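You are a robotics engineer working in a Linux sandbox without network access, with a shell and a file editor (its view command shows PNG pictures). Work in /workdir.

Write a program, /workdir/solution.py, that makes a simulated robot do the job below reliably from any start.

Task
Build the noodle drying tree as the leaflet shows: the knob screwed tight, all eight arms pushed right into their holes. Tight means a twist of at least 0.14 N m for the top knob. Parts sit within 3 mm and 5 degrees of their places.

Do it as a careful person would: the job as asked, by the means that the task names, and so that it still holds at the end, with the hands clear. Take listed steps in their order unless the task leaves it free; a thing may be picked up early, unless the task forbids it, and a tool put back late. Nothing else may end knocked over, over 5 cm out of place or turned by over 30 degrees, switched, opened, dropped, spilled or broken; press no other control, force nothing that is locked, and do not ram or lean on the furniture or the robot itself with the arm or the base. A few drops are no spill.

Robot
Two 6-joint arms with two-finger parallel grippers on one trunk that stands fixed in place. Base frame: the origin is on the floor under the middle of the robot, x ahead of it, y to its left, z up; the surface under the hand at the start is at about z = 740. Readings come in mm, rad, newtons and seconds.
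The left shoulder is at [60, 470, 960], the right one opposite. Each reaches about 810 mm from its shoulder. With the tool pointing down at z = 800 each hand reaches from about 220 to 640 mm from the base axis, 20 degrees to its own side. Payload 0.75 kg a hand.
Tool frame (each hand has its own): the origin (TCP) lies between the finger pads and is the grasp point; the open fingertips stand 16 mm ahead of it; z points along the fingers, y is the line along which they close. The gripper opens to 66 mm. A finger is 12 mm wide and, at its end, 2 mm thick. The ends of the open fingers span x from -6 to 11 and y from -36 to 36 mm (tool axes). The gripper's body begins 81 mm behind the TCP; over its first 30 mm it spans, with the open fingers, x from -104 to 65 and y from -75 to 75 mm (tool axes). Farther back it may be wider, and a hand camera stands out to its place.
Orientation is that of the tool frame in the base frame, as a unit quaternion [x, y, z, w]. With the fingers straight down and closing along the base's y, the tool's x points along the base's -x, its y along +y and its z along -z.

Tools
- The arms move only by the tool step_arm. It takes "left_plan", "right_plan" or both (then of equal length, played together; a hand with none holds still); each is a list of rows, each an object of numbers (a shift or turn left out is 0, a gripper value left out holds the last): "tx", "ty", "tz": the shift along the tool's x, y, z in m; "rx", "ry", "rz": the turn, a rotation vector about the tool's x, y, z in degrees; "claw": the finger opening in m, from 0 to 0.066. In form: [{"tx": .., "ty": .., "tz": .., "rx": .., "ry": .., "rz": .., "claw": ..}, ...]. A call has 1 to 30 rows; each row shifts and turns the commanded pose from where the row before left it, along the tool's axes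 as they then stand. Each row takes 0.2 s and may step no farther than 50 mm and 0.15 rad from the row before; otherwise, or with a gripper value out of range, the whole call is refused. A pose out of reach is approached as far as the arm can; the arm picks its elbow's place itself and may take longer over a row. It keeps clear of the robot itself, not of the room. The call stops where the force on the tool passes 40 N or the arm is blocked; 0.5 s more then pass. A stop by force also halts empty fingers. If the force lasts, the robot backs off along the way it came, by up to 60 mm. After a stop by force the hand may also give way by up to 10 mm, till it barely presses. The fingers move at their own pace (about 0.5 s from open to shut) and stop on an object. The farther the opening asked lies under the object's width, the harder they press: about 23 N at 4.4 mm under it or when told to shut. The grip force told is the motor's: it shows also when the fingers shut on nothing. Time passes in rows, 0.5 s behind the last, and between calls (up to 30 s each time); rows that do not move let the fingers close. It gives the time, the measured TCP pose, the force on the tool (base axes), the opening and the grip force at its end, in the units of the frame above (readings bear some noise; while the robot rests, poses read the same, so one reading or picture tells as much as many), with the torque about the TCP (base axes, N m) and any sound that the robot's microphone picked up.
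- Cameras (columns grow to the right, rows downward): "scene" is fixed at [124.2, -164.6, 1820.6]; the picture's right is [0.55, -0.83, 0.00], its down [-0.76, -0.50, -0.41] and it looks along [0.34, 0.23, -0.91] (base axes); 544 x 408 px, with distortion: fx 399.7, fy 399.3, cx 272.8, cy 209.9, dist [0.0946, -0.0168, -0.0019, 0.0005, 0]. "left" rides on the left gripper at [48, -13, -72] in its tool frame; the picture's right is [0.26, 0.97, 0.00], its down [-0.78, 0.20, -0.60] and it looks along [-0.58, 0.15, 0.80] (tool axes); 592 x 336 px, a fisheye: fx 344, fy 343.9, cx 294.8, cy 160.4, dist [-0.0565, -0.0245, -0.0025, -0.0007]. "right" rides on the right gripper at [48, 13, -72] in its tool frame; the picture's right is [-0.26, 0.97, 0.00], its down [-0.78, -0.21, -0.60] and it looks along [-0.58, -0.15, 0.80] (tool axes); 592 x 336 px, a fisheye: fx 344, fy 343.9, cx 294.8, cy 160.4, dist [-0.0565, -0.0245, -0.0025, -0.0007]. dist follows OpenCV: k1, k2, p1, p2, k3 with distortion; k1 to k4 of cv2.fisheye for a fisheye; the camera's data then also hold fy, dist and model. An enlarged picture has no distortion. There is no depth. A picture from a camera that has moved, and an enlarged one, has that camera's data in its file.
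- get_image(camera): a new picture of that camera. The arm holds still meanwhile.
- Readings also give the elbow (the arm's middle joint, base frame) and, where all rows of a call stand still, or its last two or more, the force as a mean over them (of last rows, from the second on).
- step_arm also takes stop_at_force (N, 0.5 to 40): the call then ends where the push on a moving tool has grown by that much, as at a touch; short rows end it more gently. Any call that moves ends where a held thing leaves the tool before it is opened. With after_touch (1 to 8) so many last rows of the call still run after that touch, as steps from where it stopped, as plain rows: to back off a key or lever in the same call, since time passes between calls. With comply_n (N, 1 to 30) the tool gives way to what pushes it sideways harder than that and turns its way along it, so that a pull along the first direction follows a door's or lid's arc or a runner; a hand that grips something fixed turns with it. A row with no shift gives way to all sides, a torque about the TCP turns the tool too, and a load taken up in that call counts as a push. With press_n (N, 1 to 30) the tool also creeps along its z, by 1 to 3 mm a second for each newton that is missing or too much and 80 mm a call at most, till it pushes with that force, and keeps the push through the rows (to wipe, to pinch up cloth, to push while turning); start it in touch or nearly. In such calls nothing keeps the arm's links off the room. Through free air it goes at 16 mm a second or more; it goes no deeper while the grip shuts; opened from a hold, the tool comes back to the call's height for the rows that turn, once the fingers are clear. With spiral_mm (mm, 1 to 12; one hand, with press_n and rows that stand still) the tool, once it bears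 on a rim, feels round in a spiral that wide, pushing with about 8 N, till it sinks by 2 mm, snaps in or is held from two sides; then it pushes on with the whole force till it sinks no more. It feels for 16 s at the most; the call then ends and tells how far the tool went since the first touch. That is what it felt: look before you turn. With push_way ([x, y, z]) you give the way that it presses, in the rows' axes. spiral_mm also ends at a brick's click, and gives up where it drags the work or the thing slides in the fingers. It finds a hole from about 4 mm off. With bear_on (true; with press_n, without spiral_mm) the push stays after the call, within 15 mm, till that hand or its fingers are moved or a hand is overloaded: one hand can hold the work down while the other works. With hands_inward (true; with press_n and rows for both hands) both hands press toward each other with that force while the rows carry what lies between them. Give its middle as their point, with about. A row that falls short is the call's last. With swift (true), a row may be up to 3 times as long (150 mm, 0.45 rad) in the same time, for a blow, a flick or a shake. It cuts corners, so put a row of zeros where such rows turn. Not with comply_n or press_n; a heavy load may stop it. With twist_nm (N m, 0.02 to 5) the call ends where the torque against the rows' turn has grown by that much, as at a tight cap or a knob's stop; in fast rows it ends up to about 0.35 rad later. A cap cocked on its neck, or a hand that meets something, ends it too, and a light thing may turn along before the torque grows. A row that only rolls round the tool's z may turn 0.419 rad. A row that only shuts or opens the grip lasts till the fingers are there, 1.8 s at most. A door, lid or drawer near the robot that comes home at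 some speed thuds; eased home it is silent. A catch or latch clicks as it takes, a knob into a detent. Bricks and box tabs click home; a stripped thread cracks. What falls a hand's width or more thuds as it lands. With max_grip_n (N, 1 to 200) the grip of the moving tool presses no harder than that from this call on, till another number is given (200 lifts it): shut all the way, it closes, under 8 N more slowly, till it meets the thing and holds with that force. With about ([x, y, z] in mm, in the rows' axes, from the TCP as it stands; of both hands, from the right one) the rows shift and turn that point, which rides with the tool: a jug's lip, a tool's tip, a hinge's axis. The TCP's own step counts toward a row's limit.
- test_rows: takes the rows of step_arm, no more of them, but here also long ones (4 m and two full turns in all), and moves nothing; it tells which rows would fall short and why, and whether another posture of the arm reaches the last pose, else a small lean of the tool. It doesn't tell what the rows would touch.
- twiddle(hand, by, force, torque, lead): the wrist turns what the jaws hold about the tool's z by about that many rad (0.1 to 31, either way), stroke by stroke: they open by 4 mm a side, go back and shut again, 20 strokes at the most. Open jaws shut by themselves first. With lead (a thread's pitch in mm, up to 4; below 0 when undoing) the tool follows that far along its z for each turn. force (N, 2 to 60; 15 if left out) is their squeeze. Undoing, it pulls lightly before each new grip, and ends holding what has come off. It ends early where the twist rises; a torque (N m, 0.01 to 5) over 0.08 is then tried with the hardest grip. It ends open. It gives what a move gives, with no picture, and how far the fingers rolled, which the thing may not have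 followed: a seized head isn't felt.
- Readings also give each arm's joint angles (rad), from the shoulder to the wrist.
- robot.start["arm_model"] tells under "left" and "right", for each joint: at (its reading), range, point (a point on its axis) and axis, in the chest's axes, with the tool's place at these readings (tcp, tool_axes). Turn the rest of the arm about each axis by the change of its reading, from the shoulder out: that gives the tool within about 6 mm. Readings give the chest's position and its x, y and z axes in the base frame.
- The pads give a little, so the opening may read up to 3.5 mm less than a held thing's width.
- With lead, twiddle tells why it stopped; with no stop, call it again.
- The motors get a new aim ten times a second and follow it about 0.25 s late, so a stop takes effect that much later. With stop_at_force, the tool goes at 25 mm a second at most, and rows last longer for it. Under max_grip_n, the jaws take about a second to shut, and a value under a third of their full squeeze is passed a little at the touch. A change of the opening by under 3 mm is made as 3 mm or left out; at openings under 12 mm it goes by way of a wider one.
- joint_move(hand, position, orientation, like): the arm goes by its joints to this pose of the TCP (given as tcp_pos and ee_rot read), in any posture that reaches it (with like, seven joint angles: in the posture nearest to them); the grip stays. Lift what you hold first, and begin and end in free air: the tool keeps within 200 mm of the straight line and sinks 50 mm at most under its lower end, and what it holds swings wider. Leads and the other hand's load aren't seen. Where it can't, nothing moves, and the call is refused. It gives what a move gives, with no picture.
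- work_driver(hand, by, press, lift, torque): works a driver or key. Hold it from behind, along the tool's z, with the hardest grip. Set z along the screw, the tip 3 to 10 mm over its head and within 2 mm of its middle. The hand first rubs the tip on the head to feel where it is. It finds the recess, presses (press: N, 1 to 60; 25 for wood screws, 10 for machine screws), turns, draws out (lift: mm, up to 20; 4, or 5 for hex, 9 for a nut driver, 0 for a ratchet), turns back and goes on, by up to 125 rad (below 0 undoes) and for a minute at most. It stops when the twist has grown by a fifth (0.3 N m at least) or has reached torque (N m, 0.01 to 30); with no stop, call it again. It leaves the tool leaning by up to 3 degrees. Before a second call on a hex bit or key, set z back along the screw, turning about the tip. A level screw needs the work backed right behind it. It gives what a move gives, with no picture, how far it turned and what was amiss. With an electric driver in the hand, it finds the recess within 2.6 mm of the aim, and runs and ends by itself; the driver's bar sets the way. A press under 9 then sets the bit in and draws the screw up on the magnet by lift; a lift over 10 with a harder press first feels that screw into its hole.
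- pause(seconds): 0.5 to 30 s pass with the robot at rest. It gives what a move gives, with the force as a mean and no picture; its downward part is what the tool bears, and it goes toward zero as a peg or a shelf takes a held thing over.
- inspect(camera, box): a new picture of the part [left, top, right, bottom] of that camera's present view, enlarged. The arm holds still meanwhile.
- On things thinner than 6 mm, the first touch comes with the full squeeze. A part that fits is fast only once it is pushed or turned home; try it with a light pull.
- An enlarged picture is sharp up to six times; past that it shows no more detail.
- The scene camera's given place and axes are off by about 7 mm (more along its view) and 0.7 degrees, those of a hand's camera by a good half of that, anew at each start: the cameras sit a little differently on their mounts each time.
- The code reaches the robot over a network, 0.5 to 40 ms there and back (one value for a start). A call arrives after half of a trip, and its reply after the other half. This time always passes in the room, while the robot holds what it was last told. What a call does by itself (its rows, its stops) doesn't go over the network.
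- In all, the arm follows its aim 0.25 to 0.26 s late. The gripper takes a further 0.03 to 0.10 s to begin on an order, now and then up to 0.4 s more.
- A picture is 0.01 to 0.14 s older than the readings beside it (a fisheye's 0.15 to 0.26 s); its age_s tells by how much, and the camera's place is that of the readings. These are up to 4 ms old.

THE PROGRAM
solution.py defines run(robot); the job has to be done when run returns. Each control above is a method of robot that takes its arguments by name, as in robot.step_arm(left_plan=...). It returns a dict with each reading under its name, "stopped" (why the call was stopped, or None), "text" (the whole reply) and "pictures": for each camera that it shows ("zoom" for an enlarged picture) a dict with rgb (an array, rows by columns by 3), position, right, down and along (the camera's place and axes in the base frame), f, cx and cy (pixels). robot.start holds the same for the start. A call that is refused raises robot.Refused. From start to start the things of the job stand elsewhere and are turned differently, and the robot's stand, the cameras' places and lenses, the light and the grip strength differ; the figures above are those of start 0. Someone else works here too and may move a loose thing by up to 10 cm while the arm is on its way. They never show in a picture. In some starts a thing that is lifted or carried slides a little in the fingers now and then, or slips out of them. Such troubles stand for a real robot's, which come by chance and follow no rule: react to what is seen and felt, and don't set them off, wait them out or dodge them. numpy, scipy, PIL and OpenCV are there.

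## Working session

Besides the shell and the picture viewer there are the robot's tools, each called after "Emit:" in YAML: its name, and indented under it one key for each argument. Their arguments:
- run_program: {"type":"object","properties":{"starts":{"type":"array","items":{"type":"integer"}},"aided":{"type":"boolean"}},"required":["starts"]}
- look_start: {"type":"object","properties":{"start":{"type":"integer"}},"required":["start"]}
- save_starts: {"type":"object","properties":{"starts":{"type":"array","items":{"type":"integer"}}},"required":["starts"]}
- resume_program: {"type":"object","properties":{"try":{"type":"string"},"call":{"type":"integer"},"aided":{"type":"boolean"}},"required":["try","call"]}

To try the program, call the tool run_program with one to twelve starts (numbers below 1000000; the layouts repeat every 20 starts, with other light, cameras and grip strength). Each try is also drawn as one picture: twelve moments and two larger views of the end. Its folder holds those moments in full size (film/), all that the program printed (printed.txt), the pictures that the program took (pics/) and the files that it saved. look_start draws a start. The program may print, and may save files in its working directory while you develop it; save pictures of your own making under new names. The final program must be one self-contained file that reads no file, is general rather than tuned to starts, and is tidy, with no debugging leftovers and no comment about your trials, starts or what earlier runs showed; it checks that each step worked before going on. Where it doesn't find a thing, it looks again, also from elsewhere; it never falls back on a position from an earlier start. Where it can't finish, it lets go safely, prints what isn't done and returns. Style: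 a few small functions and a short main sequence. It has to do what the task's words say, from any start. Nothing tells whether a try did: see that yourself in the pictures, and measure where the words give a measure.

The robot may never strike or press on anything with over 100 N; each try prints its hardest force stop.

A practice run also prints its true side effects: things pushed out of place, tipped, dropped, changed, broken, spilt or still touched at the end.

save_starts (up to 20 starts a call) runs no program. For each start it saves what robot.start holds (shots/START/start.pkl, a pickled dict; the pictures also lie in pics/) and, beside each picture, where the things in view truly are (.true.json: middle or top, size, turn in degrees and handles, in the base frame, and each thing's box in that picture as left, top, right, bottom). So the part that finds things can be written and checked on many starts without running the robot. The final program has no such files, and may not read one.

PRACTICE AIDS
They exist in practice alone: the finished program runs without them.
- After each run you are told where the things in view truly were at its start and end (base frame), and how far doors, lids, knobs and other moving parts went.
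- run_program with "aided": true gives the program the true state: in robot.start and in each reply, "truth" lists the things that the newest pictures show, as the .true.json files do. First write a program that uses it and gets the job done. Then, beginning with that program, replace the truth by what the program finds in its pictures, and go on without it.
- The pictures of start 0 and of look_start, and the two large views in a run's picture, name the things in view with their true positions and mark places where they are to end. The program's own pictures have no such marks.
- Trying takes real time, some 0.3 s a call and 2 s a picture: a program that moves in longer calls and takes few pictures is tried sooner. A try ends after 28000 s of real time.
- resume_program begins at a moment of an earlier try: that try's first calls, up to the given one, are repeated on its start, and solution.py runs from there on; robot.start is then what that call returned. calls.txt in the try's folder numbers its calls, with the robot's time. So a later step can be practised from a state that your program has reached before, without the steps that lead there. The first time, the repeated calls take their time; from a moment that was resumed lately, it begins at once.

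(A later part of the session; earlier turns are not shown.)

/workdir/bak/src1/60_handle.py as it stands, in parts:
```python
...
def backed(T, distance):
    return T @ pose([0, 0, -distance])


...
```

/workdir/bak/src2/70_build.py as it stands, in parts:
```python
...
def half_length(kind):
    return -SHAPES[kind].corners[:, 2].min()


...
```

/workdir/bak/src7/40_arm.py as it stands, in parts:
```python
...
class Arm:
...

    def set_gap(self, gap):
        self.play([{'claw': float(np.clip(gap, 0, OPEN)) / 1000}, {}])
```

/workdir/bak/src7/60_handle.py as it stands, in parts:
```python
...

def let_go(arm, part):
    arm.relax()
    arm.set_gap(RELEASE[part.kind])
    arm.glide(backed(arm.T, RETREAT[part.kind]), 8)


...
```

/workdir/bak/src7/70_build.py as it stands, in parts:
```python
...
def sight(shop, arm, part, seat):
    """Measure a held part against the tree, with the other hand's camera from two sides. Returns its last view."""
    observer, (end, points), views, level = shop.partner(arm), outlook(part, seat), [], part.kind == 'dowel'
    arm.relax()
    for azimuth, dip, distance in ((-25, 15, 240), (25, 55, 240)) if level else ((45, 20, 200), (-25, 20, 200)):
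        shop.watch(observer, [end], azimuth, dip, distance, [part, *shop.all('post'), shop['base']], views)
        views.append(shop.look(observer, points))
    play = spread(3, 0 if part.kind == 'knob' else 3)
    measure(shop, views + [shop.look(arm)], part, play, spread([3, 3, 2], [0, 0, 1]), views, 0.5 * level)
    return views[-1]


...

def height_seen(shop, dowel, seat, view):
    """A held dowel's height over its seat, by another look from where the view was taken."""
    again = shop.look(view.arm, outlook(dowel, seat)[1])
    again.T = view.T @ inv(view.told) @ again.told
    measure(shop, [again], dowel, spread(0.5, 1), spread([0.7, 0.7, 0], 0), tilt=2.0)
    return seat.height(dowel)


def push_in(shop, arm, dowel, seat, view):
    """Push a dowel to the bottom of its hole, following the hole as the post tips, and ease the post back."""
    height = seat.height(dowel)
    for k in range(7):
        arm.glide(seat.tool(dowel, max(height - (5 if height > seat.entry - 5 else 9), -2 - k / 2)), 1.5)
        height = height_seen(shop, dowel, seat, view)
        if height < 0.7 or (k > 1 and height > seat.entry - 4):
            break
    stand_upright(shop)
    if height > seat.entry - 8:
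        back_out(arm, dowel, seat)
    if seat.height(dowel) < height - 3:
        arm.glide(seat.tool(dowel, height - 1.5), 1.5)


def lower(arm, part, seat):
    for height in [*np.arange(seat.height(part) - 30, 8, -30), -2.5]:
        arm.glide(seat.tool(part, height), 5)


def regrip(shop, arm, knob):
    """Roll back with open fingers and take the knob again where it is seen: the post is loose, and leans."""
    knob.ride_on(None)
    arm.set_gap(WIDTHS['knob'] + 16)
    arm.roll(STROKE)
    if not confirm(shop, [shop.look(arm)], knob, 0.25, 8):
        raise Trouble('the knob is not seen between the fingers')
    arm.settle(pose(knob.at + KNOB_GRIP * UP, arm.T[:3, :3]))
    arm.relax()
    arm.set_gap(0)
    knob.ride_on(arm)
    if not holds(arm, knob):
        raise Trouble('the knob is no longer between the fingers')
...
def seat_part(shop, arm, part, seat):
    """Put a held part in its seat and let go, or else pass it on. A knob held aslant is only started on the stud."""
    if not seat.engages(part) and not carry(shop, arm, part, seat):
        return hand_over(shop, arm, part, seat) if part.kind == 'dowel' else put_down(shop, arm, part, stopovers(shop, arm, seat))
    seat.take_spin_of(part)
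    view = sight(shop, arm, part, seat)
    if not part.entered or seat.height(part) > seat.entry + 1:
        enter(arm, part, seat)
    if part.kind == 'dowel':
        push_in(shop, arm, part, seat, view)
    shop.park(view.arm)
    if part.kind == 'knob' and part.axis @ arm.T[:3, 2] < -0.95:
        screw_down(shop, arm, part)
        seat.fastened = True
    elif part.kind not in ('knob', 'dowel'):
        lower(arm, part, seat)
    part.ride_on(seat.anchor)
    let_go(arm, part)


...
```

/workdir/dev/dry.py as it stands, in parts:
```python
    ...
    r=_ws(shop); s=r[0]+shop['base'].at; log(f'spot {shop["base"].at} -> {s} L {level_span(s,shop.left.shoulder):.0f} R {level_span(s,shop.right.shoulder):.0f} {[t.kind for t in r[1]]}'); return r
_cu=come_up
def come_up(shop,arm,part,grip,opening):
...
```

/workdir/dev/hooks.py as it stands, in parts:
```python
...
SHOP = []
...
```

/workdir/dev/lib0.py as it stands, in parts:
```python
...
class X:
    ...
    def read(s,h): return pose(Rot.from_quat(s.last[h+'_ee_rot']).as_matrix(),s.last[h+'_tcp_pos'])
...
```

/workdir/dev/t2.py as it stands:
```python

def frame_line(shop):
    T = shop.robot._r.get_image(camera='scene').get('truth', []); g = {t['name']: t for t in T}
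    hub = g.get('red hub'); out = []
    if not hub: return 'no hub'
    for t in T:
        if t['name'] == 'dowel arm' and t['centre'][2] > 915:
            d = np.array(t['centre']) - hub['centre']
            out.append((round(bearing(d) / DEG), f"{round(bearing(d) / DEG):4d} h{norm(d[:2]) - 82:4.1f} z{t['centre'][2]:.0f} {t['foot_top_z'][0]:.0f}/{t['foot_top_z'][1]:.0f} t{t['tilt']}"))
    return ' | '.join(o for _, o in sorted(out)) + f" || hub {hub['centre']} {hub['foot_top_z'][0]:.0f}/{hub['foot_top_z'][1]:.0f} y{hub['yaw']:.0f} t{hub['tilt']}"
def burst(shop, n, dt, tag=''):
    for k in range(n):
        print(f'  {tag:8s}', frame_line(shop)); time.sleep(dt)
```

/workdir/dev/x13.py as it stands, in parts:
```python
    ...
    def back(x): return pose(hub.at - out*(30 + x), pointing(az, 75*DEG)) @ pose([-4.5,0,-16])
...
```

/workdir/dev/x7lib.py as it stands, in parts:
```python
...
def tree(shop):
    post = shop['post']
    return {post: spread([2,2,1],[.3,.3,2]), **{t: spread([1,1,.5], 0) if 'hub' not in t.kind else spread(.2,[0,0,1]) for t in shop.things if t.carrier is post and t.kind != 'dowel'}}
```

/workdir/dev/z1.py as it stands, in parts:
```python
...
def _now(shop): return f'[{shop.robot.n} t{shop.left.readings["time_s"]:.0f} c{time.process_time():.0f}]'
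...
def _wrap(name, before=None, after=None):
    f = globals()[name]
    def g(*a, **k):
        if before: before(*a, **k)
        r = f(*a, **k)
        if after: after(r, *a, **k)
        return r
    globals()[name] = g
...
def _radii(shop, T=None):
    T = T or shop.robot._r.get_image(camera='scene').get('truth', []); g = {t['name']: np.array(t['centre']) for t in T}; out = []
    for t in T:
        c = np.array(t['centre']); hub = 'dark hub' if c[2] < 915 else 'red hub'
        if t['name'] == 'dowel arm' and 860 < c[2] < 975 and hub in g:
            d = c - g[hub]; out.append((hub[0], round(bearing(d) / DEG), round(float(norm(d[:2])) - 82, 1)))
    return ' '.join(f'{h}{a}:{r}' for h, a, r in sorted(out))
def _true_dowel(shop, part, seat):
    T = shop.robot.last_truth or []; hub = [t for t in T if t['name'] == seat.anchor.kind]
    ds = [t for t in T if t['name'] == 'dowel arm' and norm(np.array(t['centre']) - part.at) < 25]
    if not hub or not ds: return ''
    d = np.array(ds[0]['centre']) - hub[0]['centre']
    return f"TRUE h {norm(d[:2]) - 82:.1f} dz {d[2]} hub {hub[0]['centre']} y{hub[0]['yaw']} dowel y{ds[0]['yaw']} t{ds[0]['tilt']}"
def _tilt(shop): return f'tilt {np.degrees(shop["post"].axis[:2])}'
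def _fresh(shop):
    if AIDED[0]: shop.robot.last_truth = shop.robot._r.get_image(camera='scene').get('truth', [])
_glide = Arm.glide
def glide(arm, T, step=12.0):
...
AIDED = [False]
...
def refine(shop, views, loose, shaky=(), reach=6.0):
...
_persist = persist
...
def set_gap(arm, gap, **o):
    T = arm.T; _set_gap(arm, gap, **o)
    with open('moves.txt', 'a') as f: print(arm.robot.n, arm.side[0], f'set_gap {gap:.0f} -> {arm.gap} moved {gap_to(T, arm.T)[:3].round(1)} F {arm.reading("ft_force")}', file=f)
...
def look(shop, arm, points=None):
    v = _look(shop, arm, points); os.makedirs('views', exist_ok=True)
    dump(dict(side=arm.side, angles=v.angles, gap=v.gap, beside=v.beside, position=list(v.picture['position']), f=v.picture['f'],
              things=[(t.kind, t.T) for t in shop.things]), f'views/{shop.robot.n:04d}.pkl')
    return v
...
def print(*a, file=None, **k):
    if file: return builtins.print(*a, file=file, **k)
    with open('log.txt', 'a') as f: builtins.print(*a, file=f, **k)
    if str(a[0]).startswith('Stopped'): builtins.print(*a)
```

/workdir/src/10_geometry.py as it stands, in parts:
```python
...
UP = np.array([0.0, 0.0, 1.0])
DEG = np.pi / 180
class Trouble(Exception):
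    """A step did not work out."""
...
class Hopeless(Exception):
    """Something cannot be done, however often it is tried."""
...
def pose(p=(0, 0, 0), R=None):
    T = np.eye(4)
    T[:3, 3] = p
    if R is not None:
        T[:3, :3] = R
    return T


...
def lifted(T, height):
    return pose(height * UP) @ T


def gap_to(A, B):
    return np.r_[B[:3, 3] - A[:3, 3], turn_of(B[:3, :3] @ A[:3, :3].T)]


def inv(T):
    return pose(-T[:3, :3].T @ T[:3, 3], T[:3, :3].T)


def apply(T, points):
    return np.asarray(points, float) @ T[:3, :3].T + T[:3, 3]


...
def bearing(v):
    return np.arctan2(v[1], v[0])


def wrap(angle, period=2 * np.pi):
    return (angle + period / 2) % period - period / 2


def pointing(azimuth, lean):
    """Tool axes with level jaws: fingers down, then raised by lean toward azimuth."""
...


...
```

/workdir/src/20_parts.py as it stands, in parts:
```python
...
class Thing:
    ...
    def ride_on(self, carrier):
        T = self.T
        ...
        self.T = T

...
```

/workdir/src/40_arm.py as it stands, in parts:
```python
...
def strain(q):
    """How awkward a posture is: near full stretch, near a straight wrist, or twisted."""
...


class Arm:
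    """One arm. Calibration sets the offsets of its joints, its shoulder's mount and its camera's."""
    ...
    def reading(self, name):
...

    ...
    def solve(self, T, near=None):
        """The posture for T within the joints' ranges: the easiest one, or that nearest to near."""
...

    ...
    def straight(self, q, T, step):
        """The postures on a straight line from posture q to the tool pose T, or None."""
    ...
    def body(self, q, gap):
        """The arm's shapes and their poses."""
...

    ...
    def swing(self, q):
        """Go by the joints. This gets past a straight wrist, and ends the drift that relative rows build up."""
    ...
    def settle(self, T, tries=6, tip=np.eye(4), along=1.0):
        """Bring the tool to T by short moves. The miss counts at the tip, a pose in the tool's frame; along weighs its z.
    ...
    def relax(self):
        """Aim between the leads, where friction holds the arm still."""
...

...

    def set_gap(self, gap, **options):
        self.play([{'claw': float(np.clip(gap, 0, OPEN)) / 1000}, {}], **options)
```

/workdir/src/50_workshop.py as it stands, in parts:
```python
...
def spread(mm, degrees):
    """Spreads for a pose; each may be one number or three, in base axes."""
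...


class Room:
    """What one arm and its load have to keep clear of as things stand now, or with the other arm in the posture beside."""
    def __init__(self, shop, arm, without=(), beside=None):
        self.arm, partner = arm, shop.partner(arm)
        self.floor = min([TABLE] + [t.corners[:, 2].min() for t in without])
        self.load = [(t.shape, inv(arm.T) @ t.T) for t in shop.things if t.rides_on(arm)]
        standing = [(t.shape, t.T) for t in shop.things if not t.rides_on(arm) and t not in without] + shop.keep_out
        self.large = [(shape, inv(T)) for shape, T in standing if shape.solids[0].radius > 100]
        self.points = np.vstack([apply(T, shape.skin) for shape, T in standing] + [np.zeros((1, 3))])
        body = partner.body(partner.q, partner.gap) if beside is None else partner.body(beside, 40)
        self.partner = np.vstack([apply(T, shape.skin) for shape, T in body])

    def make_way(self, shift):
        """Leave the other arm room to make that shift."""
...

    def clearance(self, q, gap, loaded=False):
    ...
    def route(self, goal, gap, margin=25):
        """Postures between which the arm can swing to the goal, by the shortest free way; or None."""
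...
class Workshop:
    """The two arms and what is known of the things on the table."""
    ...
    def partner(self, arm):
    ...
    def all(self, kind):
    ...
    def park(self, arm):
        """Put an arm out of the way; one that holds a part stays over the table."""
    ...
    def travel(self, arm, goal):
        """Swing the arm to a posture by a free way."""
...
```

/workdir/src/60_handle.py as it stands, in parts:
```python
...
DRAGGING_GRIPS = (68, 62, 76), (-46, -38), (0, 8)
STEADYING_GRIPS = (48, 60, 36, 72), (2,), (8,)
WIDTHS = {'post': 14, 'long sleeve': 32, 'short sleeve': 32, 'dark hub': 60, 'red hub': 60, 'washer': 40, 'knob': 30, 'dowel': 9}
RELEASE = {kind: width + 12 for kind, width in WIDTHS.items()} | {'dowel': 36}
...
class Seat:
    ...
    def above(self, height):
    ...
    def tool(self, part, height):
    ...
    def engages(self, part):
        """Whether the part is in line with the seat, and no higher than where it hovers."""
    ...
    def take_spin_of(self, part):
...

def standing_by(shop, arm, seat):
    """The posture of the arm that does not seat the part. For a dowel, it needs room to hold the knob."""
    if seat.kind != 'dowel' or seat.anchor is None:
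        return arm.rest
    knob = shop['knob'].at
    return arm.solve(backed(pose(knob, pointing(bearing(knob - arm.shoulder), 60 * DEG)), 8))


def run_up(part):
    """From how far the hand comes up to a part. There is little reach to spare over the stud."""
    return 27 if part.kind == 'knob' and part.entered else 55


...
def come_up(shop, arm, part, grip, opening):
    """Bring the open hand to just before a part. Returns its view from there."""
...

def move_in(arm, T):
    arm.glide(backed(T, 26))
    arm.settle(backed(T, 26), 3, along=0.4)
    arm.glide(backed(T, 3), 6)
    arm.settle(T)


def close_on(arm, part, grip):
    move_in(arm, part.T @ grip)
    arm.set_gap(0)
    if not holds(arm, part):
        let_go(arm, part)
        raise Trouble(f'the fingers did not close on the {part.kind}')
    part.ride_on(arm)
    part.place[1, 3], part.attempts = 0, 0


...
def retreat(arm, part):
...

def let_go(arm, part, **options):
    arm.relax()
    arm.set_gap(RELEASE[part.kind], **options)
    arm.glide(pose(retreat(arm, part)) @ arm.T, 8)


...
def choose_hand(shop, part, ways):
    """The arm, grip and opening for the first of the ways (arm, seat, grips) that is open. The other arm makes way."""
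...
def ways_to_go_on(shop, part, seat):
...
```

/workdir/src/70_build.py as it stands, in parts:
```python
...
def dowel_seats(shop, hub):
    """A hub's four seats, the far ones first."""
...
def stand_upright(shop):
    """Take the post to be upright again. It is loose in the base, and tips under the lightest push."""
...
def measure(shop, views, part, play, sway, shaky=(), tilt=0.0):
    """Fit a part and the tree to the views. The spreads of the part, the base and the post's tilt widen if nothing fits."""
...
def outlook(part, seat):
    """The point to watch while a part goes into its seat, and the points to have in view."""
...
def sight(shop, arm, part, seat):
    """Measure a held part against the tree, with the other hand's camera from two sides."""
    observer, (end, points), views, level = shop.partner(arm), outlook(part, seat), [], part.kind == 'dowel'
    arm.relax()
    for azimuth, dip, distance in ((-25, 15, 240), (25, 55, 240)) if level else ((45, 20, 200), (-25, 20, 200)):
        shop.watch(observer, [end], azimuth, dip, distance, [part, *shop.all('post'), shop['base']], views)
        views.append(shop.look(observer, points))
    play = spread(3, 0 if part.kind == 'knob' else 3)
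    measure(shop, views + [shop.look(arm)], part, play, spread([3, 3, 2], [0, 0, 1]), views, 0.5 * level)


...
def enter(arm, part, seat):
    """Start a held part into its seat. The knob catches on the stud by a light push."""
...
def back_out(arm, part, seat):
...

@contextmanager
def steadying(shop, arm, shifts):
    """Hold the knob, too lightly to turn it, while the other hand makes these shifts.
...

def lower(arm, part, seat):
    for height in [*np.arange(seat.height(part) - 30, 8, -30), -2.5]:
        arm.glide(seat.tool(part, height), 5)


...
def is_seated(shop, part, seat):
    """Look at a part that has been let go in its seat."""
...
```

```bash
cd /workdir && for s in 22 25 26 28 29 30; do echo "=== $s"; grep -E "  height |seated dowel" runs/050_start$s/log.txt | sed -E 's/.*seated dowel.*/--/; s/^\[[^]]*\] +height ([-0-9.]+) off \[([^]]*)\] tilt \[([^]]*)\].*/\1(\3)/' | tr -s ' ' | tr '\n' ' ' | sed 's/--/\n/g' | grep -v '^ *$' | cut -c1-220; done; sed -n '/^def steadying/,/^def lower/p' /tmp/ed1.py; sed -n 120,200p /tmp/ed1.py
```

```text
=== 22
9.1(-0.18 0.09) 0.7(-0.15 0.1 ) 
 9.5(-0.13 0.05) 2.8(-0.31 -0.52) -0.0(-0.25 -1.58) 
 13.0(0.41 0.62) 11.0(0.92 1.29) 2.4(0.54 0.7 ) 0.2(1.59 2.11) 
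 16.8( 1.7 -0.9) 11.5( 1.27 -0.62) 2.7( 1.03 -0.56) 0.1( 1.59 -0.8 ) 
 17.3(-1.23 -0.71) 8.5( 0.07 -0.05) 0.5( 0.15 -0.06) 
 16.2(-0.67 2.15) 5.1(0.21 0.31) -1.0(-0.09 1.03) 
 15.5( 0.66 -1.04) 6.7( 0.07 -0.09) 0.3( 0.61 -0.65) 
 11.3( 0.32 -0.1 ) 3.7( 0.34 -0.07) -0.3(1.02 0.44) 
=== 25
10.2(-0.04 -0.13) 1.9(-0.09 -0.04) -0.4(-0.42 0.36) 
 10.9( 0.03 -0.03) 1.3(-0.1 -0.34) 0.2(-0.35 -1.5 ) 
 10.8(0.19 0.14) 1.8(0.14 0.05) 0.6(0.33 1.29) 
 10.1( 0.3 -0.1) 1.6(0.08 0. ) 0.6( 0.9 -0.74) 
 9.3(0.43 0.23) 5.6(-0.04 -0. ) 0.8( 0.26 -0.56) 1.0( 0.54 -0.78) 0.3( 0.35 -0.78) 18.4(-1.83 -0.7 ) 18.4(-2.94 -1.1 ) 18.3(-3.63 -1.41) 18.1(-1.94 -0.74) 18.4(-2.74 -1.28) 18.5(-3.29 -1.59) 18.2(-2.24 -0.88) 18.6(-3.19 
=== 26
11.7(-0.27 0.04) 6.2(-1.51 -0.77) -0.4(-1.8 -0.57) 
 11.8( 0.33 -0.06) 2.4(0.61 0.18) -0.1(0.8 1.21) 
 9.6( 0.31 -0.04) 0.9( 1.24 -0.88) 0.2( 1.94 -1.63) 
 11.8( 0.67 -0.22) 2.1( 0.55 -0.15) -0.1(1.46 0.47) 
 14.1(-0.56 0.12) 14.0(-1.38 0.73) 3.6(-0. 0.12) -0.1(-0.56 0.72) 
 10.6(-0.29 -0.21) 1.9(-0.35 -0.27) -0.1(-0.28 -0.77) 
 17.5(1.17 1.33) 8.4(0.61 0.15) -0.1(0.94 0.31) 
 18.6( 2.05 -1.1 ) 18.2( 2.4 -1.24) 17.6( 2.45 -1.2 ) 14.3( 1. -0.42) 11.2( 1.22 -0.37) 6.3( 1.66 -0.77) 0.4( 2.07 -0.89) 
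=== 28
11.5(-0.12 -0.04) 3.3(-0.1 -0.02) 0.8(-1.44 0.09) 0.7(-2.11 -0.08) 0.8(-2.43 -0.4 ) 1.0(-2.82 -1. ) 0.9(-3.3 -1.3) 
 18.4(-0.4 -2.39) 19.0(-1.14 -3.37) 18.6(-1.58 -3.36) 12.6(-0.13 -0.34) 3.8(-0.15 -0.27) 0.5(-0.56 -1.89) 
 12.7(0.24 0.12) 4.5(0.32 0.19) -0.1(0.56 1.11) 
 3.5(1.36 0.5 ) -1.8(1.45 1.12) 
 17.4(-1.17 -0.93) 16.6(-1.73 -1.56) 7.7(-0.8 -1.48) -0.1(-1.04 -1.58) 
 15.8(-1.59 1.08) 4.6(-0.36 0.09) -0.7(-0.73 0.57) 
 16.1( 0.74 -0.71) 11.0( 0.49 -0.67) 1.5( 0.6 -0.13) 0.6( 1.24 -0.79) 
 10.2(0.29 0.18) 0.1(0.25 0.2 ) 
=== 29
17.1(-1.15 -0.51) 9.1(0.13 0.06) 0.3( 0.09 -0.04) 
 10.9(0.59 0.04) 2.0( 0.6 -0.01) 0.4(0.44 1.03) 
 19.3( 0.64 -2.4 ) 10.7( 0.28 -0.63) 1.7( 0.68 -0.91) 1.0( 0.97 -1.87) 1.4( 1.07 -2.76) 1.2( 0.68 -3.64) 1.5( 0.16 -4.17) 
 0.6( 0.74 -1.67) 
 11.8( 0.44 -0.09) 3.2(0.36 0.04) -0.3(0.98 0.27) 
 13.4(-0. 0.04) 7.3( 0.23 -0.1 ) -0.3( 0.11 -0.03) 
 9.6(-0.02 0.22) 0.5(-0.02 0.21) 
 10.5(0.18 0.13) 1.1(0.21 0.11) 0.1(0.74 1.24) 
 18.3( 1.66 -1.14) 8.1( 0.37 -0.4 ) 1.3( 1.24 -0.63) 0.6( 2. -1.1) 
 -0.2(0.03 0.1 ) 
 2.9(-0.91 0.2 ) -0.1(-1.22 0.49) 
 0.4(0.27 0.09) 
 1.8(-0.6 -0.14) 0.0(-0.98 0.16) 
=== 30
10.7(-0.07 -0.18) 3.3( 0.06 -0.14) -0.3(-0.51 -1.02) 
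 9.9( 0.01 -0.1 ) 1.5( 0.04 -0.03) 0.5(-0.59 1.39) 
 15.2( 0.61 -0.69) 9.1( 0.18 -0.12) 1.0( 0.52 -0.24) 1.4( 1.68 -1. ) 1.4( 2.17 -1.03) 1.4( 2.29 -1.54) 1.4( 2.42 -1.31) 
 14.0(1.08 1.48) 6.1(0.28 0.27) -0.7(0.71 1.2 ) 
 15.9(-1.76 0.47) 5.8(-0.09 0.13) -0.9(-1.1 0.21) 
 9.6(-0.01 0.19) 0.8(0.07 0.12) -0.5( 0.34 -0.67) 
 10.4(-0.14 0.13) 1.5(-0.19 0.14) -0.2(0.24 1.41) 
 14.5(1.15 0.14) 3.9( 0.04 -0.08) 0.6( 1.15 -0.2 ) 
 -0.5(-0.62 0.57) 
 0.9(0.03 0.84) 1.0(-0.03 1.89) 1.0(0.23 2.79) 0.9(0.36 3.34) 0.9(0.57 3.92) 1.2(0.64 4.61) 1.0(0.67 5.14) 
 -0.3( 0.3 -0.01) 
 -0.2(-0.02 -0.02) 
 1.4(0.51 0.21) 0.1(0.88 0.11) 
 0.6(0.72 0.32) 
def steadying(shop, arm, shifts):
    """Keep a finger pressed on the knob. The post is loose in the base: left free, it tips and rocks the arms out."""
    T, high = pressing_pose(shop, arm, shifts)
    arm.set_gap(0)
    shop.travel(arm, high)
    try:
        arm.settle(lifted(T, 20), 2)
        arm.glide(lifted(T, 6), 3)
        arm.settle(lifted(T, 2), 2)
        arm.play([{}] * 8, press_n=5, push_way=(-arm.T[2, :3]).tolist(), bear_on=True)
        if abs(gap_to(T, arm.T)[2]) > 6:
            raise Trouble('the finger does not rest on the knob')
        yield
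    finally:
        arm.swing(arm.q)
        arm.glide(lifted(arm.T, 25), 3)


def push_in(arm, dowel, seat):
    """Push a dowel to the bottom of its hole, and let go."""
    push_on(arm, dowel, seat, -4, 4.5, 8)
    dowel.ride_on(seat.anchor)
    let_go(arm, dowel)


def push_home(shop, dowel, seat):
    """Take a dowel that stands out of its hole, and push it in."""
    arm, grip, opening = choose_hand(shop, dowel, ways_to_go_on(shop, dowel, seat))
    dowel.ride_on(shop['base'])
    view = come_up(shop, arm, dowel, grip, opening)
    if shop.refine([view], {shop['base']: spread([3, 3, 2], 0), dowel: spread(0.5, 1)}, reach=8)[dowel] < 0.3:
        raise Trouble('the dowel is no longer where it was')
    with steadying(shop, shop.partner(arm), [run_up(dowel) * arm.T[:3, 2], -(seat.height(dowel) + 4) * dowel.axis]):
        close_on(arm, dowel, grip)
        seat.take_spin_of(dowel)
        push_in(arm, dowel, seat)


''' + s[b:]
a, b = s.index("    view = sight(shop, arm, part, seat)\n"), s.index("    if part.kind == 'knob' and part.axis @")
s = s[:a] + '''    sight(shop, arm, part, seat)
    if part.kind == 'dowel':
        with steadying(shop, shop.partner(arm), [-(seat.height(part) + 4) * part.axis, -RETREAT['dowel'] * arm.T[:3, 2]]):
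            enter(arm, part, seat)
            return push_in(arm, part, seat)
    enter(arm, part, seat)
    shop.park(shop.partner(arm))
''' + s[b:]
open('src/70_build.py', 'w').write(s)
sub('70', "    elif part.kind not in ('knob', 'dowel'):\n        lower", "    elif part.kind != 'knob':\n        lower")
sub('70', " from two sides. Returns its last view.\"\"\"", " from two sides.\"\"\"")
sub('70', "views, 0.5 * level)\n    return views[-1]\n", "views, 0.5 * level)\n")
sub('70', '''        return True
    else:
        fetch(shop, part, seat)
''', '''        return True
    else:
        (push_home if part.kind == 'dowel' else fetch)(shop, part, seat)
''')
sub('20', "FINGERS = {side", "FINGERTIP = np.array([10.5, 0, 15.5])\nFINGERS = {side")
# dev
sub('dev/z1.py', '''_wrap('height_seen', None, lambda r, shop, part, seat, view: print(_now(shop), f'  height {r:.1f} off {(inv(seat.T) @ part.T)[:2, 3]} {_tilt(shop)}', _true_dowel(shop, part, seat)))
''', '''def _fresh(shop):
    if AIDED[0]: shop.robot.last_truth = shop.robot._r.get_image(camera='scene').get('truth', [])
_push_on = push_on
def push_on(arm, part, seat, height, *a):
    shop = SHOP[0]
    try: _push_on(arm, part, seat, height, *a)
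    finally:
        if part.kind == 'dowel': _fresh(shop)
        print(_now(shop), f'  pushed to {height:.0f}: {seat.height(part):.1f} off {(inv(seat.T) @ part.T)[:2, 3]}', _true_dowel(shop, part, seat) + ' ALL ' + _radii(shop, shop.robot.last_truth) if part.kind == 'dowel' and AIDED[0] else '')
_wrap('wiggle', lambda arm, part, seat, h: print(f'     wiggle from {seat.height(part):.1f}'))
_wrap('push_home', lambda shop, part, seat: print(_now(shop), f'push home from {seat.height(part):.1f}'))
_wrap('come_up', lambda shop, arm, part, grip, op: traceback.extract_stack()[-3].name == 'push_home' and print(_now(shop), f'  come up {arm.side} lean {np.degrees(np.arccos(-grip[2,2])):.0f} h {grip[2,3]:.0f}'))
_pressing_pose = pressing_pose
def pressing_pose(shop, arm, shifts):
    T, q = _pressing_pose(shop, arm, shifts); arm.press_at = T
    print(_now(shop), f'  press {arm.side} lean {np.degrees(np.arccos(-T[2,2])):.0f} aside {np.degrees(wrap(bearing(T[:3,2]) - bearing(T[:3,3] - arm.shoulder))):.0f} strain {strain(q):.2f}')
    return T, q
_play = Arm.play
def play(arm, rows, **o):
    T = arm.T; _play(arm, rows, **o)
    if o.get('bear_on'): print(f'     pressed: before {gap_to(arm.press_at, T)[:3]} after {gap_to(arm.press_at, arm.T)[:3]} F {arm.reading("ft_force")}')
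Arm.play = play
''')
sub('dev/dry.py', "exec(open('/workdir/dev/t1.py').read())", "exec(open('/workdir/dev/r1.py').read())")
sub('dev/dry.py', "    if g==0:\n", "    if g==0 and traceback.extract_stack()[-2].name!='steadying':\n")
sub('dev/dry.py', "Arm.set_gap=_gap\n", "Arm.set_gap=_gap; Arm.play=lambda a,rows,**o:None\n")
sub('dev/dry.py', "_rec=recover\n", '''_pp=pressing_pose
def pressing_pose(shop,arm,shifts):
    T,q=_pp(shop,arm,shifts); shop.takes.append(f'({arm.side[0]}{np.degrees(np.arccos(-T[2,2])):.0f}/{np.degrees(wrap(bearing(T[:3,2])-bearing(T[:3,3]-arm.shoulder))):.0f}/{strain(q):.1f})'); return T,q
_rec=recover
''')
    T, high = pressing_pose(shop, arm, shifts)
    arm.set_gap(0)
    shop.travel(arm, high)
    try:
        arm.settle(lifted(T, 20), 2)
        arm.glide(lifted(T, 6), 3)
        arm.settle(lifted(T, 2), 2)
        arm.play([{}] * 8, press_n=5, push_way=(-arm.T[2, :3]).tolist(), bear_on=True)
        if abs(gap_to(T, arm.T)[2]) > 6:
            raise Trouble('the finger does not rest on the knob')
        yield
    finally:
        arm.swing(arm.q)
        arm.glide(lifted(arm.T, 25), 3)


def push_in(arm, dowel, seat):
    """Push a dowel to the bottom of its hole, and let go."""
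    push_on(arm, dowel, seat, -4, 4.5, 8)
    dowel.ride_on(seat.anchor)
    let_go(arm, dowel)


def push_home(shop, dowel, seat):
    """Take a dowel that stands out of its hole, and push it in."""
    arm, grip, opening = choose_hand(shop, dowel, ways_to_go_on(shop, dowel, seat))
    dowel.ride_on(shop['base'])
    view = come_up(shop, arm, dowel, grip, opening)
    if shop.refine([view], {shop['base']: spread([3, 3, 2], 0), dowel: spread(0.5, 1)}, reach=8)[dowel] < 0.3:
        raise Trouble('the dowel is no longer where it was')
    with steadying(shop, shop.partner(arm), [run_up(dowel) * arm.T[:3, 2], -(seat.height(dowel) + 4) * dowel.axis]):
        close_on(arm, dowel, grip)
        seat.take_spin_of(dowel)
        push_in(arm, dowel, seat)


''' + s[b:]
a, b = s.index("    view = sight(shop, arm, part, seat)\n"), s.index("    if part.kind == 'knob' and part.axis @")
s = s[:a] + '''    sight(shop, arm, part, seat)
    if part.kind == 'dowel':
        with steadying(shop, shop.partner(arm), [-(seat.height(part) + 4) * part.axis, -RETREAT['dowel'] * arm.T[:3, 2]]):
            enter(arm, part, seat)
            return push_in(arm, part, seat)
    enter(arm, part, seat)
    shop.park(shop.partner(arm))
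''' + s[b:]
open('src/70_build.py', 'w').write(s)
sub('70', "    elif part.kind not in ('knob', 'dowel'):\n        lower", "    elif part.kind != 'knob':\n        lower")
sub('70', " from two sides. Returns its last view.\"\"\"", " from two sides.\"\"\"")
sub('70', "views, 0.5 * level)\n    return views[-1]\n", "views, 0.5 * level)\n")
sub('70', '''        return True
    else:
        fetch(shop, part, seat)
''', '''        return True
    else:
        (push_home if part.kind == 'dowel' else fetch)(shop, part, seat)
''')
sub('20', "FINGERS = {side", "FINGERTIP = np.array([10.5, 0, 15.5])\nFINGERS = {side")
# dev
sub('dev/z1.py', '''_wrap('height_seen', None, lambda r, shop, part, seat, view: print(_now(shop), f'  height {r:.1f} off {(inv(seat.T) @ part.T)[:2, 3]} {_tilt(shop)}', _true_dowel(shop, part, seat)))
''', '''def _fresh(shop):
    if AIDED[0]: shop.robot.last_truth = shop.robot._r.get_image(camera='scene').get('truth', [])
_push_on = push_on
def push_on(arm, part, seat, height, *a):
    shop = SHOP[0]
    try: _push_on(arm, part, seat, height, *a)
    finally:
        if part.kind == 'dowel': _fresh(shop)
        print(_now(shop), f'  pushed to {height:.0f}: {seat.height(part):.1f} off {(inv(seat.T) @ part.T)[:2, 3]}', _true_dowel(shop, part, seat) + ' ALL ' + _radii(shop, shop.robot.last_truth) if part.kind == 'dowel' and AIDED[0] else '')
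_wrap('wiggle', lambda arm, part, seat, h: print(f'     wiggle from {seat.height(part):.1f}'))
_wrap('push_home', lambda shop, part, seat: print(_now(shop), f'push home from {seat.height(part):.1f}'))
_wrap('come_up', lambda shop, arm, part, grip, op: traceback.extract_stack()[-3].name == 'push_home' and print(_now(shop), f'  come up {arm.side} lean {np.degrees(np.arccos(-grip[2,2])):.0f} h {grip[2,3]:.0f}'))
_pressing_pose = pressing_pose
def pressing_pose(shop, arm, shifts):
    T, q = _pressing_pose(shop, arm, shifts); arm.press_at = T
    print(_now(shop), f'  press {arm.side} lean {np.degrees(np.arccos(-T[2,2])):.0f} aside {np.degrees(wrap(bearing(T[:3,2]) - bearing(T[:3,3] - arm.shoulder))):.0f} strain {strain(q):.2f}')
    return T, q
_play = Arm.play
def play(arm, rows, **o):
    T = arm.T; _play(arm, rows, **o)
    if o.get('bear_on'): print(f'     pressed: before {gap_to(arm.press_at, T)[:3]} after {gap_to(arm.press_at, arm.T)[:3]} F {arm.reading("ft_force")}')
```

```bash
cd /workdir && cat > /tmp/ed3.py <<'EOF'
import sys; sys.path.insert(0,'dev'); from sub import sub
s = open('src/70_build.py').read()
a, b = s.index('@contextmanager\ndef steadying'), s.index('def lower(arm, part, seat):')
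s = s[:a] + '''def height_seen(shop, dowel, seat, view):
    """A held dowel's height over its seat, by another look from where the view was taken."""
    again = shop.look(view.arm, outlook(dowel, seat)[1])
    again.T = view.T @ inv(view.told) @ again.told
    measure(shop, [again], dowel, spread(0.5, 1), spread([0.7, 0.7, 0], 0), tilt=2.0)
    return seat.height(dowel)


def work_in(shop, arm, dowel, seat, view):
    """Push a dowel halfway into its hole, following the hole as the post tips, and ease the post back."""
    height = seat.height(dowel)
    for k in range(6):
        if height < 10 or (k > 2 and height > seat.entry - 4):
            break
        arm.glide(seat.tool(dowel, height - 5.5), 1.5)
        height = height_seen(shop, dowel, seat, view)
    stand_upright(shop)
    if height > 12:
        back_out(arm, dowel, seat)
    if seat.height(dowel) < height - 1:
        arm.glide(seat.tool(dowel, height + 0.5), 1.5)


def pressing_pose(shop, arm, shifts):
    """The easiest free pose for shut fingertips on the knob, while the other hand makes these shifts, and a posture over it."""
    room, options = Room(shop, arm), []
    for shift in shifts:
        room.make_way(shift)
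    for lean, aside in itertools.product(range(25, 76, 10), range(-90, 91, 15)):
        T = on_knob(shop, arm, lean, aside)
        high = arm.solve(lifted(T, 25))
        if high is not None and arm.straight(high, lifted(T, -30), 14):
            options.append((strain(high) + abs(lean - 35) / 60 + abs(aside) / 90, T, high))
    for _, T, high in sorted(options, key=lambda option: option[0]):
        if room.clearance(high, 0) > 8 and room.clearance(arm.solve(lifted(T, 6), high), 0) > 2 and room.route(high, 0, 12):
            return T, high
    raise Trouble(f'the {arm.side} hand cannot reach the knob')


@contextmanager
def steadying(shop, arm, shifts):
    """Keep a finger pressed on the knob. The post is loose in the base: left free, it rocks the arms out of their holes."""
    T, high = pressing_pose(shop, arm, shifts)
    arm.set_gap(0)
    shop.travel(arm, high)
    try:
        arm.settle(lifted(T, 20), 2)
        arm.glide(lifted(T, 6), 3)
        arm.settle(lifted(T, 2), 2)
        arm.play([{}] * 8, press_n=5, push_way=(-arm.T[2, :3]).tolist(), bear_on=True)
        if abs(gap_to(T, arm.T)[2]) > 6:
            raise Trouble('the finger does not rest on the knob')
        yield
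    finally:
        arm.swing(arm.q)
        arm.glide(lifted(arm.T, 25), 3)


def push_in(arm, dowel, seat):
    """Push a held dowel to the bottom of its hole, ease off and let go."""
    arm.glide(seat.tool(dowel, -4), 1.5)
    dowel.ride_on(seat.anchor)
    dowel.T = seat.above(0)
    let_go(arm, dowel)


def push_home(shop, dowel, seat):
    """Take a dowel that stands out of its hole, and push it in."""
    arm, grip, opening = choose_hand(shop, dowel, ways_to_go_on(shop, dowel, seat))
    dowel.ride_on(shop['base'])
    view = come_up(shop, arm, dowel, grip, opening)
    if shop.refine([view], {shop['base']: spread([3, 3, 2], 0), dowel: spread(0.5, 1)}, reach=8)[dowel] < 0.3:
        raise Trouble('the dowel is no longer where it was')
    with steadying(shop, shop.partner(arm), [run_up(dowel) * arm.T[:3, 2], -(seat.height(dowel) + 4) * dowel.axis]):
        close_on(arm, dowel, grip)
        seat.take_spin_of(dowel)
        push_in(arm, dowel, seat)


''' + s[b:]
open('src/70_build.py', 'w').write(s)
sub('70', '''    sight(shop, arm, part, seat)
    if part.kind == 'dowel':
        with steadying(shop, shop.partner(arm), [-(seat.height(part) + 4) * part.axis, retreat(arm, part)]):
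            return push_in(shop, arm, part, seat)
    enter(arm, part, seat)
''', '''    view = sight(shop, arm, part, seat)
    enter(arm, part, seat)
    if part.kind == 'dowel':
        work_in(shop, arm, part, seat, view)
        with steadying(shop, view.arm, [-(seat.height(part) + 4) * part.axis, retreat(arm, part)]):
            return push_in(arm, part, seat)
''')
sub('70', "    shop.park(shop.partner(arm))\n    if part.kind == 'knob' and", "    shop.park(view.arm)\n    if part.kind == 'knob' and")
sub('70', ' from two sides."""', ' from two sides. Returns its last view."""')
sub('70', "views, 0.5 * level)\n", "views, 0.5 * level)\n    return views[-1]\n")
sub('20', "FINGERS = {side", "FINGERTIP = np.array([10.5, 0, 15.5])\nFINGERS = {side")
s = open('src/60_handle.py').read()
a, b = s.index('def standing_by('), s.index('def run_up(part):')
s = s[:a] + '''def on_knob(shop, arm, lean, aside):
    """The tool's pose with shut fingertips on top of the knob; its lean, and its turn from the shoulder's bearing, in degrees."""
    top = apply(shop['knob'].T, half_length('knob') * UP)
    R = pointing(bearing(top - arm.shoulder) + aside * DEG, lean * DEG)
    return pose(top - R @ FINGERTIP, R)


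def standing_by(shop, arm, seat):
    """The posture of the arm that does not seat the part. For a dowel, it needs room to steady the tree."""
    return arm.solve(on_knob(shop, arm, 55, 0)) if seat.kind == 'dowel' and seat.anchor else arm.rest


''' + s[b:]
open('src/60_handle.py', 'w').write(s)
sub('60', "STEADYING_GRIPS = (48, 60, 36, 72), (2,), (8,)\n", "")
sub('60', '''def move_in(arm, T):
    arm.glide(backed(T, 26))
    arm.settle(backed(T, 26), 3, along=0.4)
    arm.glide(backed(T, 3), 6)
    arm.settle(T)


def close_on(arm, part, grip):
    move_in(arm, part.T @ grip)
''', '''def close_on(arm, part, grip):
    T = part.T @ grip
    arm.glide(backed(T, 26))
    arm.settle(backed(T, 26), 3, along=0.4)
    arm.glide(backed(T, 3), 6)
    arm.settle(T)
''')
sub('60', "def let_go(arm, part, **options):", "def let_go(arm, part):")
sub('60', "RELEASE[part.kind], **options)", "RELEASE[part.kind])")
sub('40', "def set_gap(self, gap, **options):", "def set_gap(self, gap):")
sub('40', "/ 1000}, {}], **options)", "/ 1000}, {}])")
sub('50', "partner.body(beside, 40)", "partner.body(beside, 0)")
# dev
s = open('dev/z1.py').read()
a, b = s.index('_glide = Arm.glide'), s.index("_wrap('wiggle'")
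s = s[:a] + '''_wrap('height_seen', None, lambda r, shop, part, seat, view: print(_now(shop), f'  height {r:.1f} off {(inv(seat.T) @ part.T)[:2, 3]} {_tilt(shop)}', _true_dowel(shop, part, seat)))
_glide = Arm.glide
def glide(arm, T, step=12.0):
    _glide(arm, T, step)
    f = sys._getframe(1)
    if f.f_code.co_name in ('push_in', 'steadying') and AIDED[0] or f.f_code.co_name == 'push_in':
        shop, v = SHOP[0], f.f_locals
        if 'seat' in v:
            seat, part = v['seat'], v['dowel']; _fresh(shop); other = shop.partner(arm)
            print(_now(shop), f'  pushed: {seat.height(part):.1f} off {(inv(seat.T) @ part.T)[:2, 3]} give {gap_to(other.pressed, other.T)[:3]}',
                  _true_dowel(shop, part, seat) + ' ALL ' + _radii(shop, shop.robot.last_truth) if AIDED[0] else '')
Arm.glide = glide
_pressing_pose = pressing_pose
def pressing_pose(shop, arm, shifts):
    T, q = _pressing_pose(shop, arm, shifts); arm.press_at = T
    print(_now(shop), f'  press {arm.side} lean {np.degrees(np.arccos(-T[2,2])):.0f} aside {np.degrees(wrap(bearing(T[:3,2]) - bearing(T[:3,3] - arm.shoulder))):.0f} strain {strain(q):.2f}')
    return T, q
_play = Arm.play
def play(arm, rows, **o):
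    T = arm.T; _play(arm, rows, **o)
    if o.get('bear_on'): arm.pressed = arm.T; print(f'     pressed: before {gap_to(arm.press_at, T)[:3]} after {gap_to(arm.press_at, arm.T)[:3]} F {arm.reading("ft_force")}')
Arm.play = play
''' + s[b:]
open('dev/z1.py', 'w').write(s)
s = open('dev/dry.py').read()
a, b = s.index('_cu=come_up'), s.index("_rec=recover")
s = s[:a] + '''_pp=pressing_pose
def pressing_pose(shop,arm,shifts):
    T,q=_pp(shop,arm,shifts); shop.takes.append(f'({np.degrees(np.arccos(-T[2,2])):.0f}/{np.degrees(wrap(bearing(T[:3,2])-bearing(T[:3,3]-arm.shoulder))):.0f}/{strain(q):.1f})'); return T,q
''' + s[b:]
s = s.replace("    if g==0:\n", "    if g==0 and traceback.extract_stack()[-2].name!='steadying':\n")
open('dev/dry.py', 'w').write(s)
EOF
python3 /tmp/ed3.py && cat > /tmp/x.py <<'EOF'

def let_go(arm, part):
    burst(SHOP[0], 1, 0.0, 'holding')
    arm.relax()
    arm.set_gap(RELEASE[part.kind])
    burst(SHOP[0], 1, 0.04, 'open')
    arm.glide(pose(retreat(arm, part)) @ arm.T, 8)
    burst(SHOP[0], 1, 0.04, 'away')
_play2 = Arm.play
def play(arm, rows, **o):
    if o.get('bear_on'): burst(SHOP[0], 1, 0, 'before')
    _play2(arm, rows, **o)
    if o.get('bear_on'): burst(SHOP[0], 1, 0, 'pressed')
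Arm.play = play
_steadying = steadying
@contextmanager
def steadying(shop, arm, shifts):
    with _steadying(shop, arm, shifts): yield
    burst(shop, 3, 0.05, 'lifted')
def build(shop):
    seats = dowel_seats(shop, 'red hub')
    shop.step_no = shop.skip
    _persist(shop, mount, seats[-1])
    for seat in seats + seats[:2]:
        dowel = next(t for t in shop.all('dowel') if seat.engages(t))
        is_seated(shop, dowel, seat)
        try: push_home(shop, dowel, seat)
        except Trouble as t: print('trouble', t)
    raise Hopeless('enough')
    yield
_build = build
def run(robot):
    try: list(_build(Workshop(robot)))
    except (Trouble, Hopeless) as t: print('Stopped', t)
EOF
cat /tmp/res.py; dev/build.sh dev/z1.py /tmp/res.py dev/t2.py /tmp/x.py; cat dev/r1.py | head -20
```

```text
RESUME = ('050_start28', 16)
STOP_AFTER = 30
2289 solution.py
# helpers for looking at a finished run
exec(open('/workdir/dev/lib.py').read())
from PIL import Image
def cp(run, name):
    shop = load(f'/workdir/runs/{run}/cp_{name}.pkl'); SHOP[:] = [shop]; return shop
def pictures(run):
    calls = [int(l.split()[0]) for l in open(f'/workdir/runs/{run}/calls.txt') if l.split()[-1] in ('inspect', 'get_image')]
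    files = sorted((f for f in glob.glob(f'/workdir/runs/{run}/pics/*.json') if 'true' not in f and not os.path.basename(f).startswith('000')), key=lambda f: int(os.path.basename(f).split('_')[0]))
    return dict(zip(calls[-len(files):], files))
def view(run, n, shop):
    f = pictures(run)[n]; pic = json.load(open(f)); pic['rgb'] = np.array(Image.open(f[:-4] + 'png').convert('RGB')); v = View(pic)
    meta = f'/workdir/runs/{run}/views/{n:04d}.pkl'
    if os.path.exists(meta):
        m = load(meta); v.arm = getattr(shop, m['side']); v.angles, v.gap, v.beside = m['angles'], m['gap'], m['beside']; v.then = m['things']
    else:
        L = []
        with open(f'/workdir/runs/{run}/leads.pkl', 'rb') as fh:
            try:
                while True: L.append(pickle.load(fh))
            except EOFError: pass
```

Emit:
resume_program:
  try: "050_start28"
  call: 1342
  aided: true

```text
start 28: the program ran to its end; ended at 2626 s after 140 calls; force stops 0; side effects: hw tree arm5 on the floor; hw tree arm6 on the floor; picture: runs/062_start28/film.png
truly, at the start (base frame, mm): weighted tree base middle [488.0, -94.0, 756.0], turned -2.0 degrees; square post middle [494.0, 324.0, 765.0], turned -82.0 degrees; long sleeve middle [589.0, 242.0, 798.0], turned 173.0 degrees; dark hub middle [386.0, 245.0, 760.0], turned 158.0 degrees; short sleeve middle [593.0, 85.0, 768.0], turned -144.0 degrees; red hub middle [413.0, 141.0, 760.0], turned 156.0 degrees; thick washer middle [507.0, 193.0, 752.0], turned 90.0 degrees; dowel arm middle [532.0, -231.0, 762.0], turned -6.0 degrees; dowel arm middle [528.0, -266.0, 762.0], turned -6.0 degrees; dowel arm middle [525.0, -301.0, 762.0], turned -6.0 degrees; dowel arm middle [521.0, -336.0, 762.0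], turned -6.0 degrees; dowel arm middle [517.0, -371.0, 762.0], turned -6.0 degrees; dowel arm middle [514.0, -405.0, 762.0], turned -6.0 degrees; dowel arm middle [510.0, -440.0, 762.0], turned -6.0 degrees; dowel arm middle [506.0, -475.0, 762.0], turned -6.0 degrees; top knob middle [449.0, 58.0, 762.0], turned 105.0 degrees
truly, at the end (base frame, mm): weighted tree base middle [369.0, -76.0, 756.0], turned -1.0 degrees; long sleeve middle [369.0, -76.0, 822.0], turned -157.0 degrees; dark hub middle [369.0, -75.0, 884.0], turned 88.0 degrees; short sleeve middle [369.0, -75.0, 916.0], turned -107.0 degrees; red hub middle [369.0, -75.0, 948.0], turned 88.0 degrees; thick washer middle [369.0, -75.0, 964.0], turned 123.0 degrees; dowel arm middle [451.0, -80.0, 881.0], turned -4.0 degrees; dowel arm middle [372.0, 6.0, 881.0], turned 88.0 degrees; dowel arm middle [369.0, -157.0, 881.0], turned 91.0 degrees; dowel arm middle [287.0, -71.0, 881.0], turned -3.0 degrees; dowel arm middle [433.0, -16.0, 943.0], turned -137.0 degrees; dowel arm middle [207.0, -407.0, 5.0], turned 164.0 degrees; dowel arm middle [348.0, -408.0, 5.0], turned -9.0 degrees; dowel arm middle [-41.0, -224.0, 50.0], turned 66.0 degrees; top knob middle [369.0, -76.0, 984.0], turned 32.0 degrees; dowel board middle [519.0, -354.0, 751.0], turned -96.0 degrees
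Stopped the dowel or the tree is not seen where it should be
```

```bash
cd /workdir && cut -c1-215 runs/062_start28/log.txt
```

```text
       fit locate dowel 0.87 d [-0.42  0.06  0.06] [-0.01 -0.06  0.39]
[1339 t2419 c1] locate dowel [ 514.81 -476.64  761.31] z[ 0.99 -0.11  0.  ] yaw 83.9  | TRUE dowel [506.0, -475.0, 762.0] y-6.0 t0 [758.0, 767.0]
[1339 t2419 c2] take dowel right lean 75 h 17 open 25 at [ 514.81 -476.64  761.31]
       fit take dowel 0.75 d [ 2.51 -0.79  0.36] [-0.01 -0.12  0.06]
     gap 7.8 miss [ 0.21  0.   -0.64] [-0.17  0.04 -0.2 ]
       fit sight base 0.78 d [0.65 0.54 0.33] [-0.   -0.   -0.18] | dowel 0.86 d [-1.81 -1.72  1.31] [-0.09  0.09  0.34]
       fit height_seen base 0.63 d [-0.3   0.28  0.  ] [ 0. -0.  0.] | dowel 0.84 d [-0.4   0.22 -0.1 ] [-0.37  0.4  -0.51]
[1377 t2480 c4]   height 9.2 off [-0.57 -0.47] tilt [0.16 0.22] TRUE h 8.6 dz 0.0 hub [369.0, -76.0, 948.0] y88.0 dowel y42.0 t14
[1377 t2480 c4]   press left lean 45 aside -30 strain 0.46
  before   -137 h 7.9 z949 943/954 t14 |   43 h-0.6 z945 935/954 t108 || hub [369.0, -75.0, 948.0] 936/960 y88 t0
     pressed: before [-0.4  -0.13  1.76] after [-0.13 -1.39  0.61] F [ 11.4 -13.4   9.1]
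  pressed  -138 h 7.2 z949 943/954 t14 |   43 h-0.6 z945 935/954 t108 || hub [369.0, -76.0, 948.0] 936/960 y87 t0
[1387 t2500 c4]   pushed: -3.1 off [ 0.48 -0.33] give [-0.21  0.46  0.01] TRUE h -0.7 dz -1.0 hub [370.0, -74.0, 948.0] y88.0 dowel y43.0 t14 ALL d-89:0.0 d-3:1.2 d88:0.1 d177:-0.9 r-136:-0.7 r43:0.1
  holding  -136 h-0.7 z947 941/953 t14 |   43 h 0.1 z944 935/954 t108 || hub [370.0, -74.0, 948.0] 935/960 y88 t0
  open     -136 h-0.7 z945 936/954 t15 |   43 h 0.1 z945 936/954 t108 || hub [369.0, -75.0, 948.0] 936/960 y88 t0
  away     -136 h-0.7 z945 936/954 t16 |   43 h 0.1 z945 936/954 t108 || hub [369.0, -75.0, 948.0] 936/960 y88 t0
  lifted   -136 h-0.7 z945 936/954 t16 |   43 h 0.1 z945 936/954 t108 || hub [369.0, -75.0, 948.0] 936/960 y88 t0
  lifted   -136 h-0.7 z945 936/954 t16 |   43 h 0.1 z945 936/954 t108 || hub [369.0, -75.0, 948.0] 936/960 y88 t0
  lifted   -136 h-0.7 z945 936/954 t16 |   43 h 0.1 z945 936/954 t108 || hub [369.0, -75.0, 948.0] 936/960 y88 t0
       fit see_in_hub base 0.74 d [0.2  0.99 0.14] [ 0.   -0.    0.08] | dowel 0.80 d [0.61 0.79 1.  ] [-0.17  0.24  0.52]
[1404 t2529 c5] seated dowel True [3.15 0.27 0.32] TRUE h -0.7 dz -3.0 hub [369.0, -75.0, 948.0] y88.0 dowel y43.0 t16 ALL d-90:0.0 d-3:0.2 d88:-0.9 d178:0.1 r-136:-0.7 r43:0.1
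       fit see_in_hub base 0.79 d [-0.35 -1.09  0.13] [ 0.   -0.    0.05] | dowel 0.80 d [-0.89  0.57  1.38] [ 0.47 -0.68  0.95]
[1412 t2542 c7] seated dowel True [2.43 0.37 0.58] TRUE h 0.1 dz -3.0 hub [369.0, -75.0, 948.0] y88.0 dowel y-136.0 t108 ALL d-90:0.0 d-3:0.2 d88:-0.9 d178:0.1 r-136:-0.7 r43:0.1
[1412 t2542 c7] push home from 0.6
[1414 t2551 c7]   come up dowel left lean 60 h 42
       fit push_home base 0.63 d [-1.62 -0.1   0.92] [ 0. -0.  0.] | dowel 0.88 d [-1.2  -0.13  1.2 ] [ 0.13 -0.15 -0.14]
[1420 t2563 c8]   press right lean 35 aside 0 strain 0.32
  before   -136 h-0.7 z945 936/954 t16 |   43 h 0.1 z945 936/954 t108 || hub [369.0, -75.0, 948.0] 936/960 y88 t0
     pressed: before [-0.37 -0.63  2.51] after [0.63 0.24 0.39] F [5.3 8.5 9.4]
  pressed  -137 h 0.1 z946 938/954 t16 |   44 h 0.0 z944 935/954 t108 || hub [371.0, -74.0, 948.0] 936/961 y88 t1
[1438 t2596 c8]   pushed: -0.6 off [-0.31 -0.04] give [ 0.16 -0.58 -0.06] TRUE h -0.7 dz -1.0 hub [370.0, -75.0, 948.0] y88.0 dowel y-137.0 t107 ALL d-90:0.0 d-3:0.2 d88:0.1 d177:0.1 r-136:-0.7 r44:-0.7
  holding  -136 h-0.7 z945 936/954 t18 |   44 h-0.7 z947 941/954 t107 || hub [370.0, -75.0, 948.0] 936/960 y88 t0
  open     -136 h-0.7 z946 937/954 t18 |   43 h 0.1 z945 935/954 t108 || hub [370.0, -75.0, 948.0] 936/960 y88 t0
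  away     -136 h-0.7 z946 937/954 t18 |   43 h 0.1 z945 935/954 t108 || hub [370.0, -75.0, 948.0] 936/960 y88 t0
  lifted   -136 h 3.6 z946 938/954 t18 |   43 h 2.9 z945 937/954 t108 || hub [369.0, -75.0, 948.0] 936/960 y88 t0
  lifted   -137 h 4.3 z946 938/954 t18 |   43 h 2.9 z947 941/953 t108 || hub [369.0, -75.0, 948.0] 936/960 y88 t0
  lifted   -136 h 5.0 z947 941/953 t18 |   43 h 2.9 z947 941/953 t108 || hub [369.0, -75.0, 948.0] 936/960 y88 t0
       fit see_in_hub base 0.67 d [1.35 0.86 0.11] [ 0.    0.   -0.18] | dowel 0.12 d [ 0.03  0.06 -1.17] [ 0.79  0.69 -0.94]
       fit see_in_hub base 0.69 d [1.69 1.47 0.31] [ 0.   0.  -0.2] | dowel 0.12 d [-0.72 -0.59  7.32] [-3.81 -3.65 -2.23]
Stopped the dowel or the tree is not seen where it should be
```

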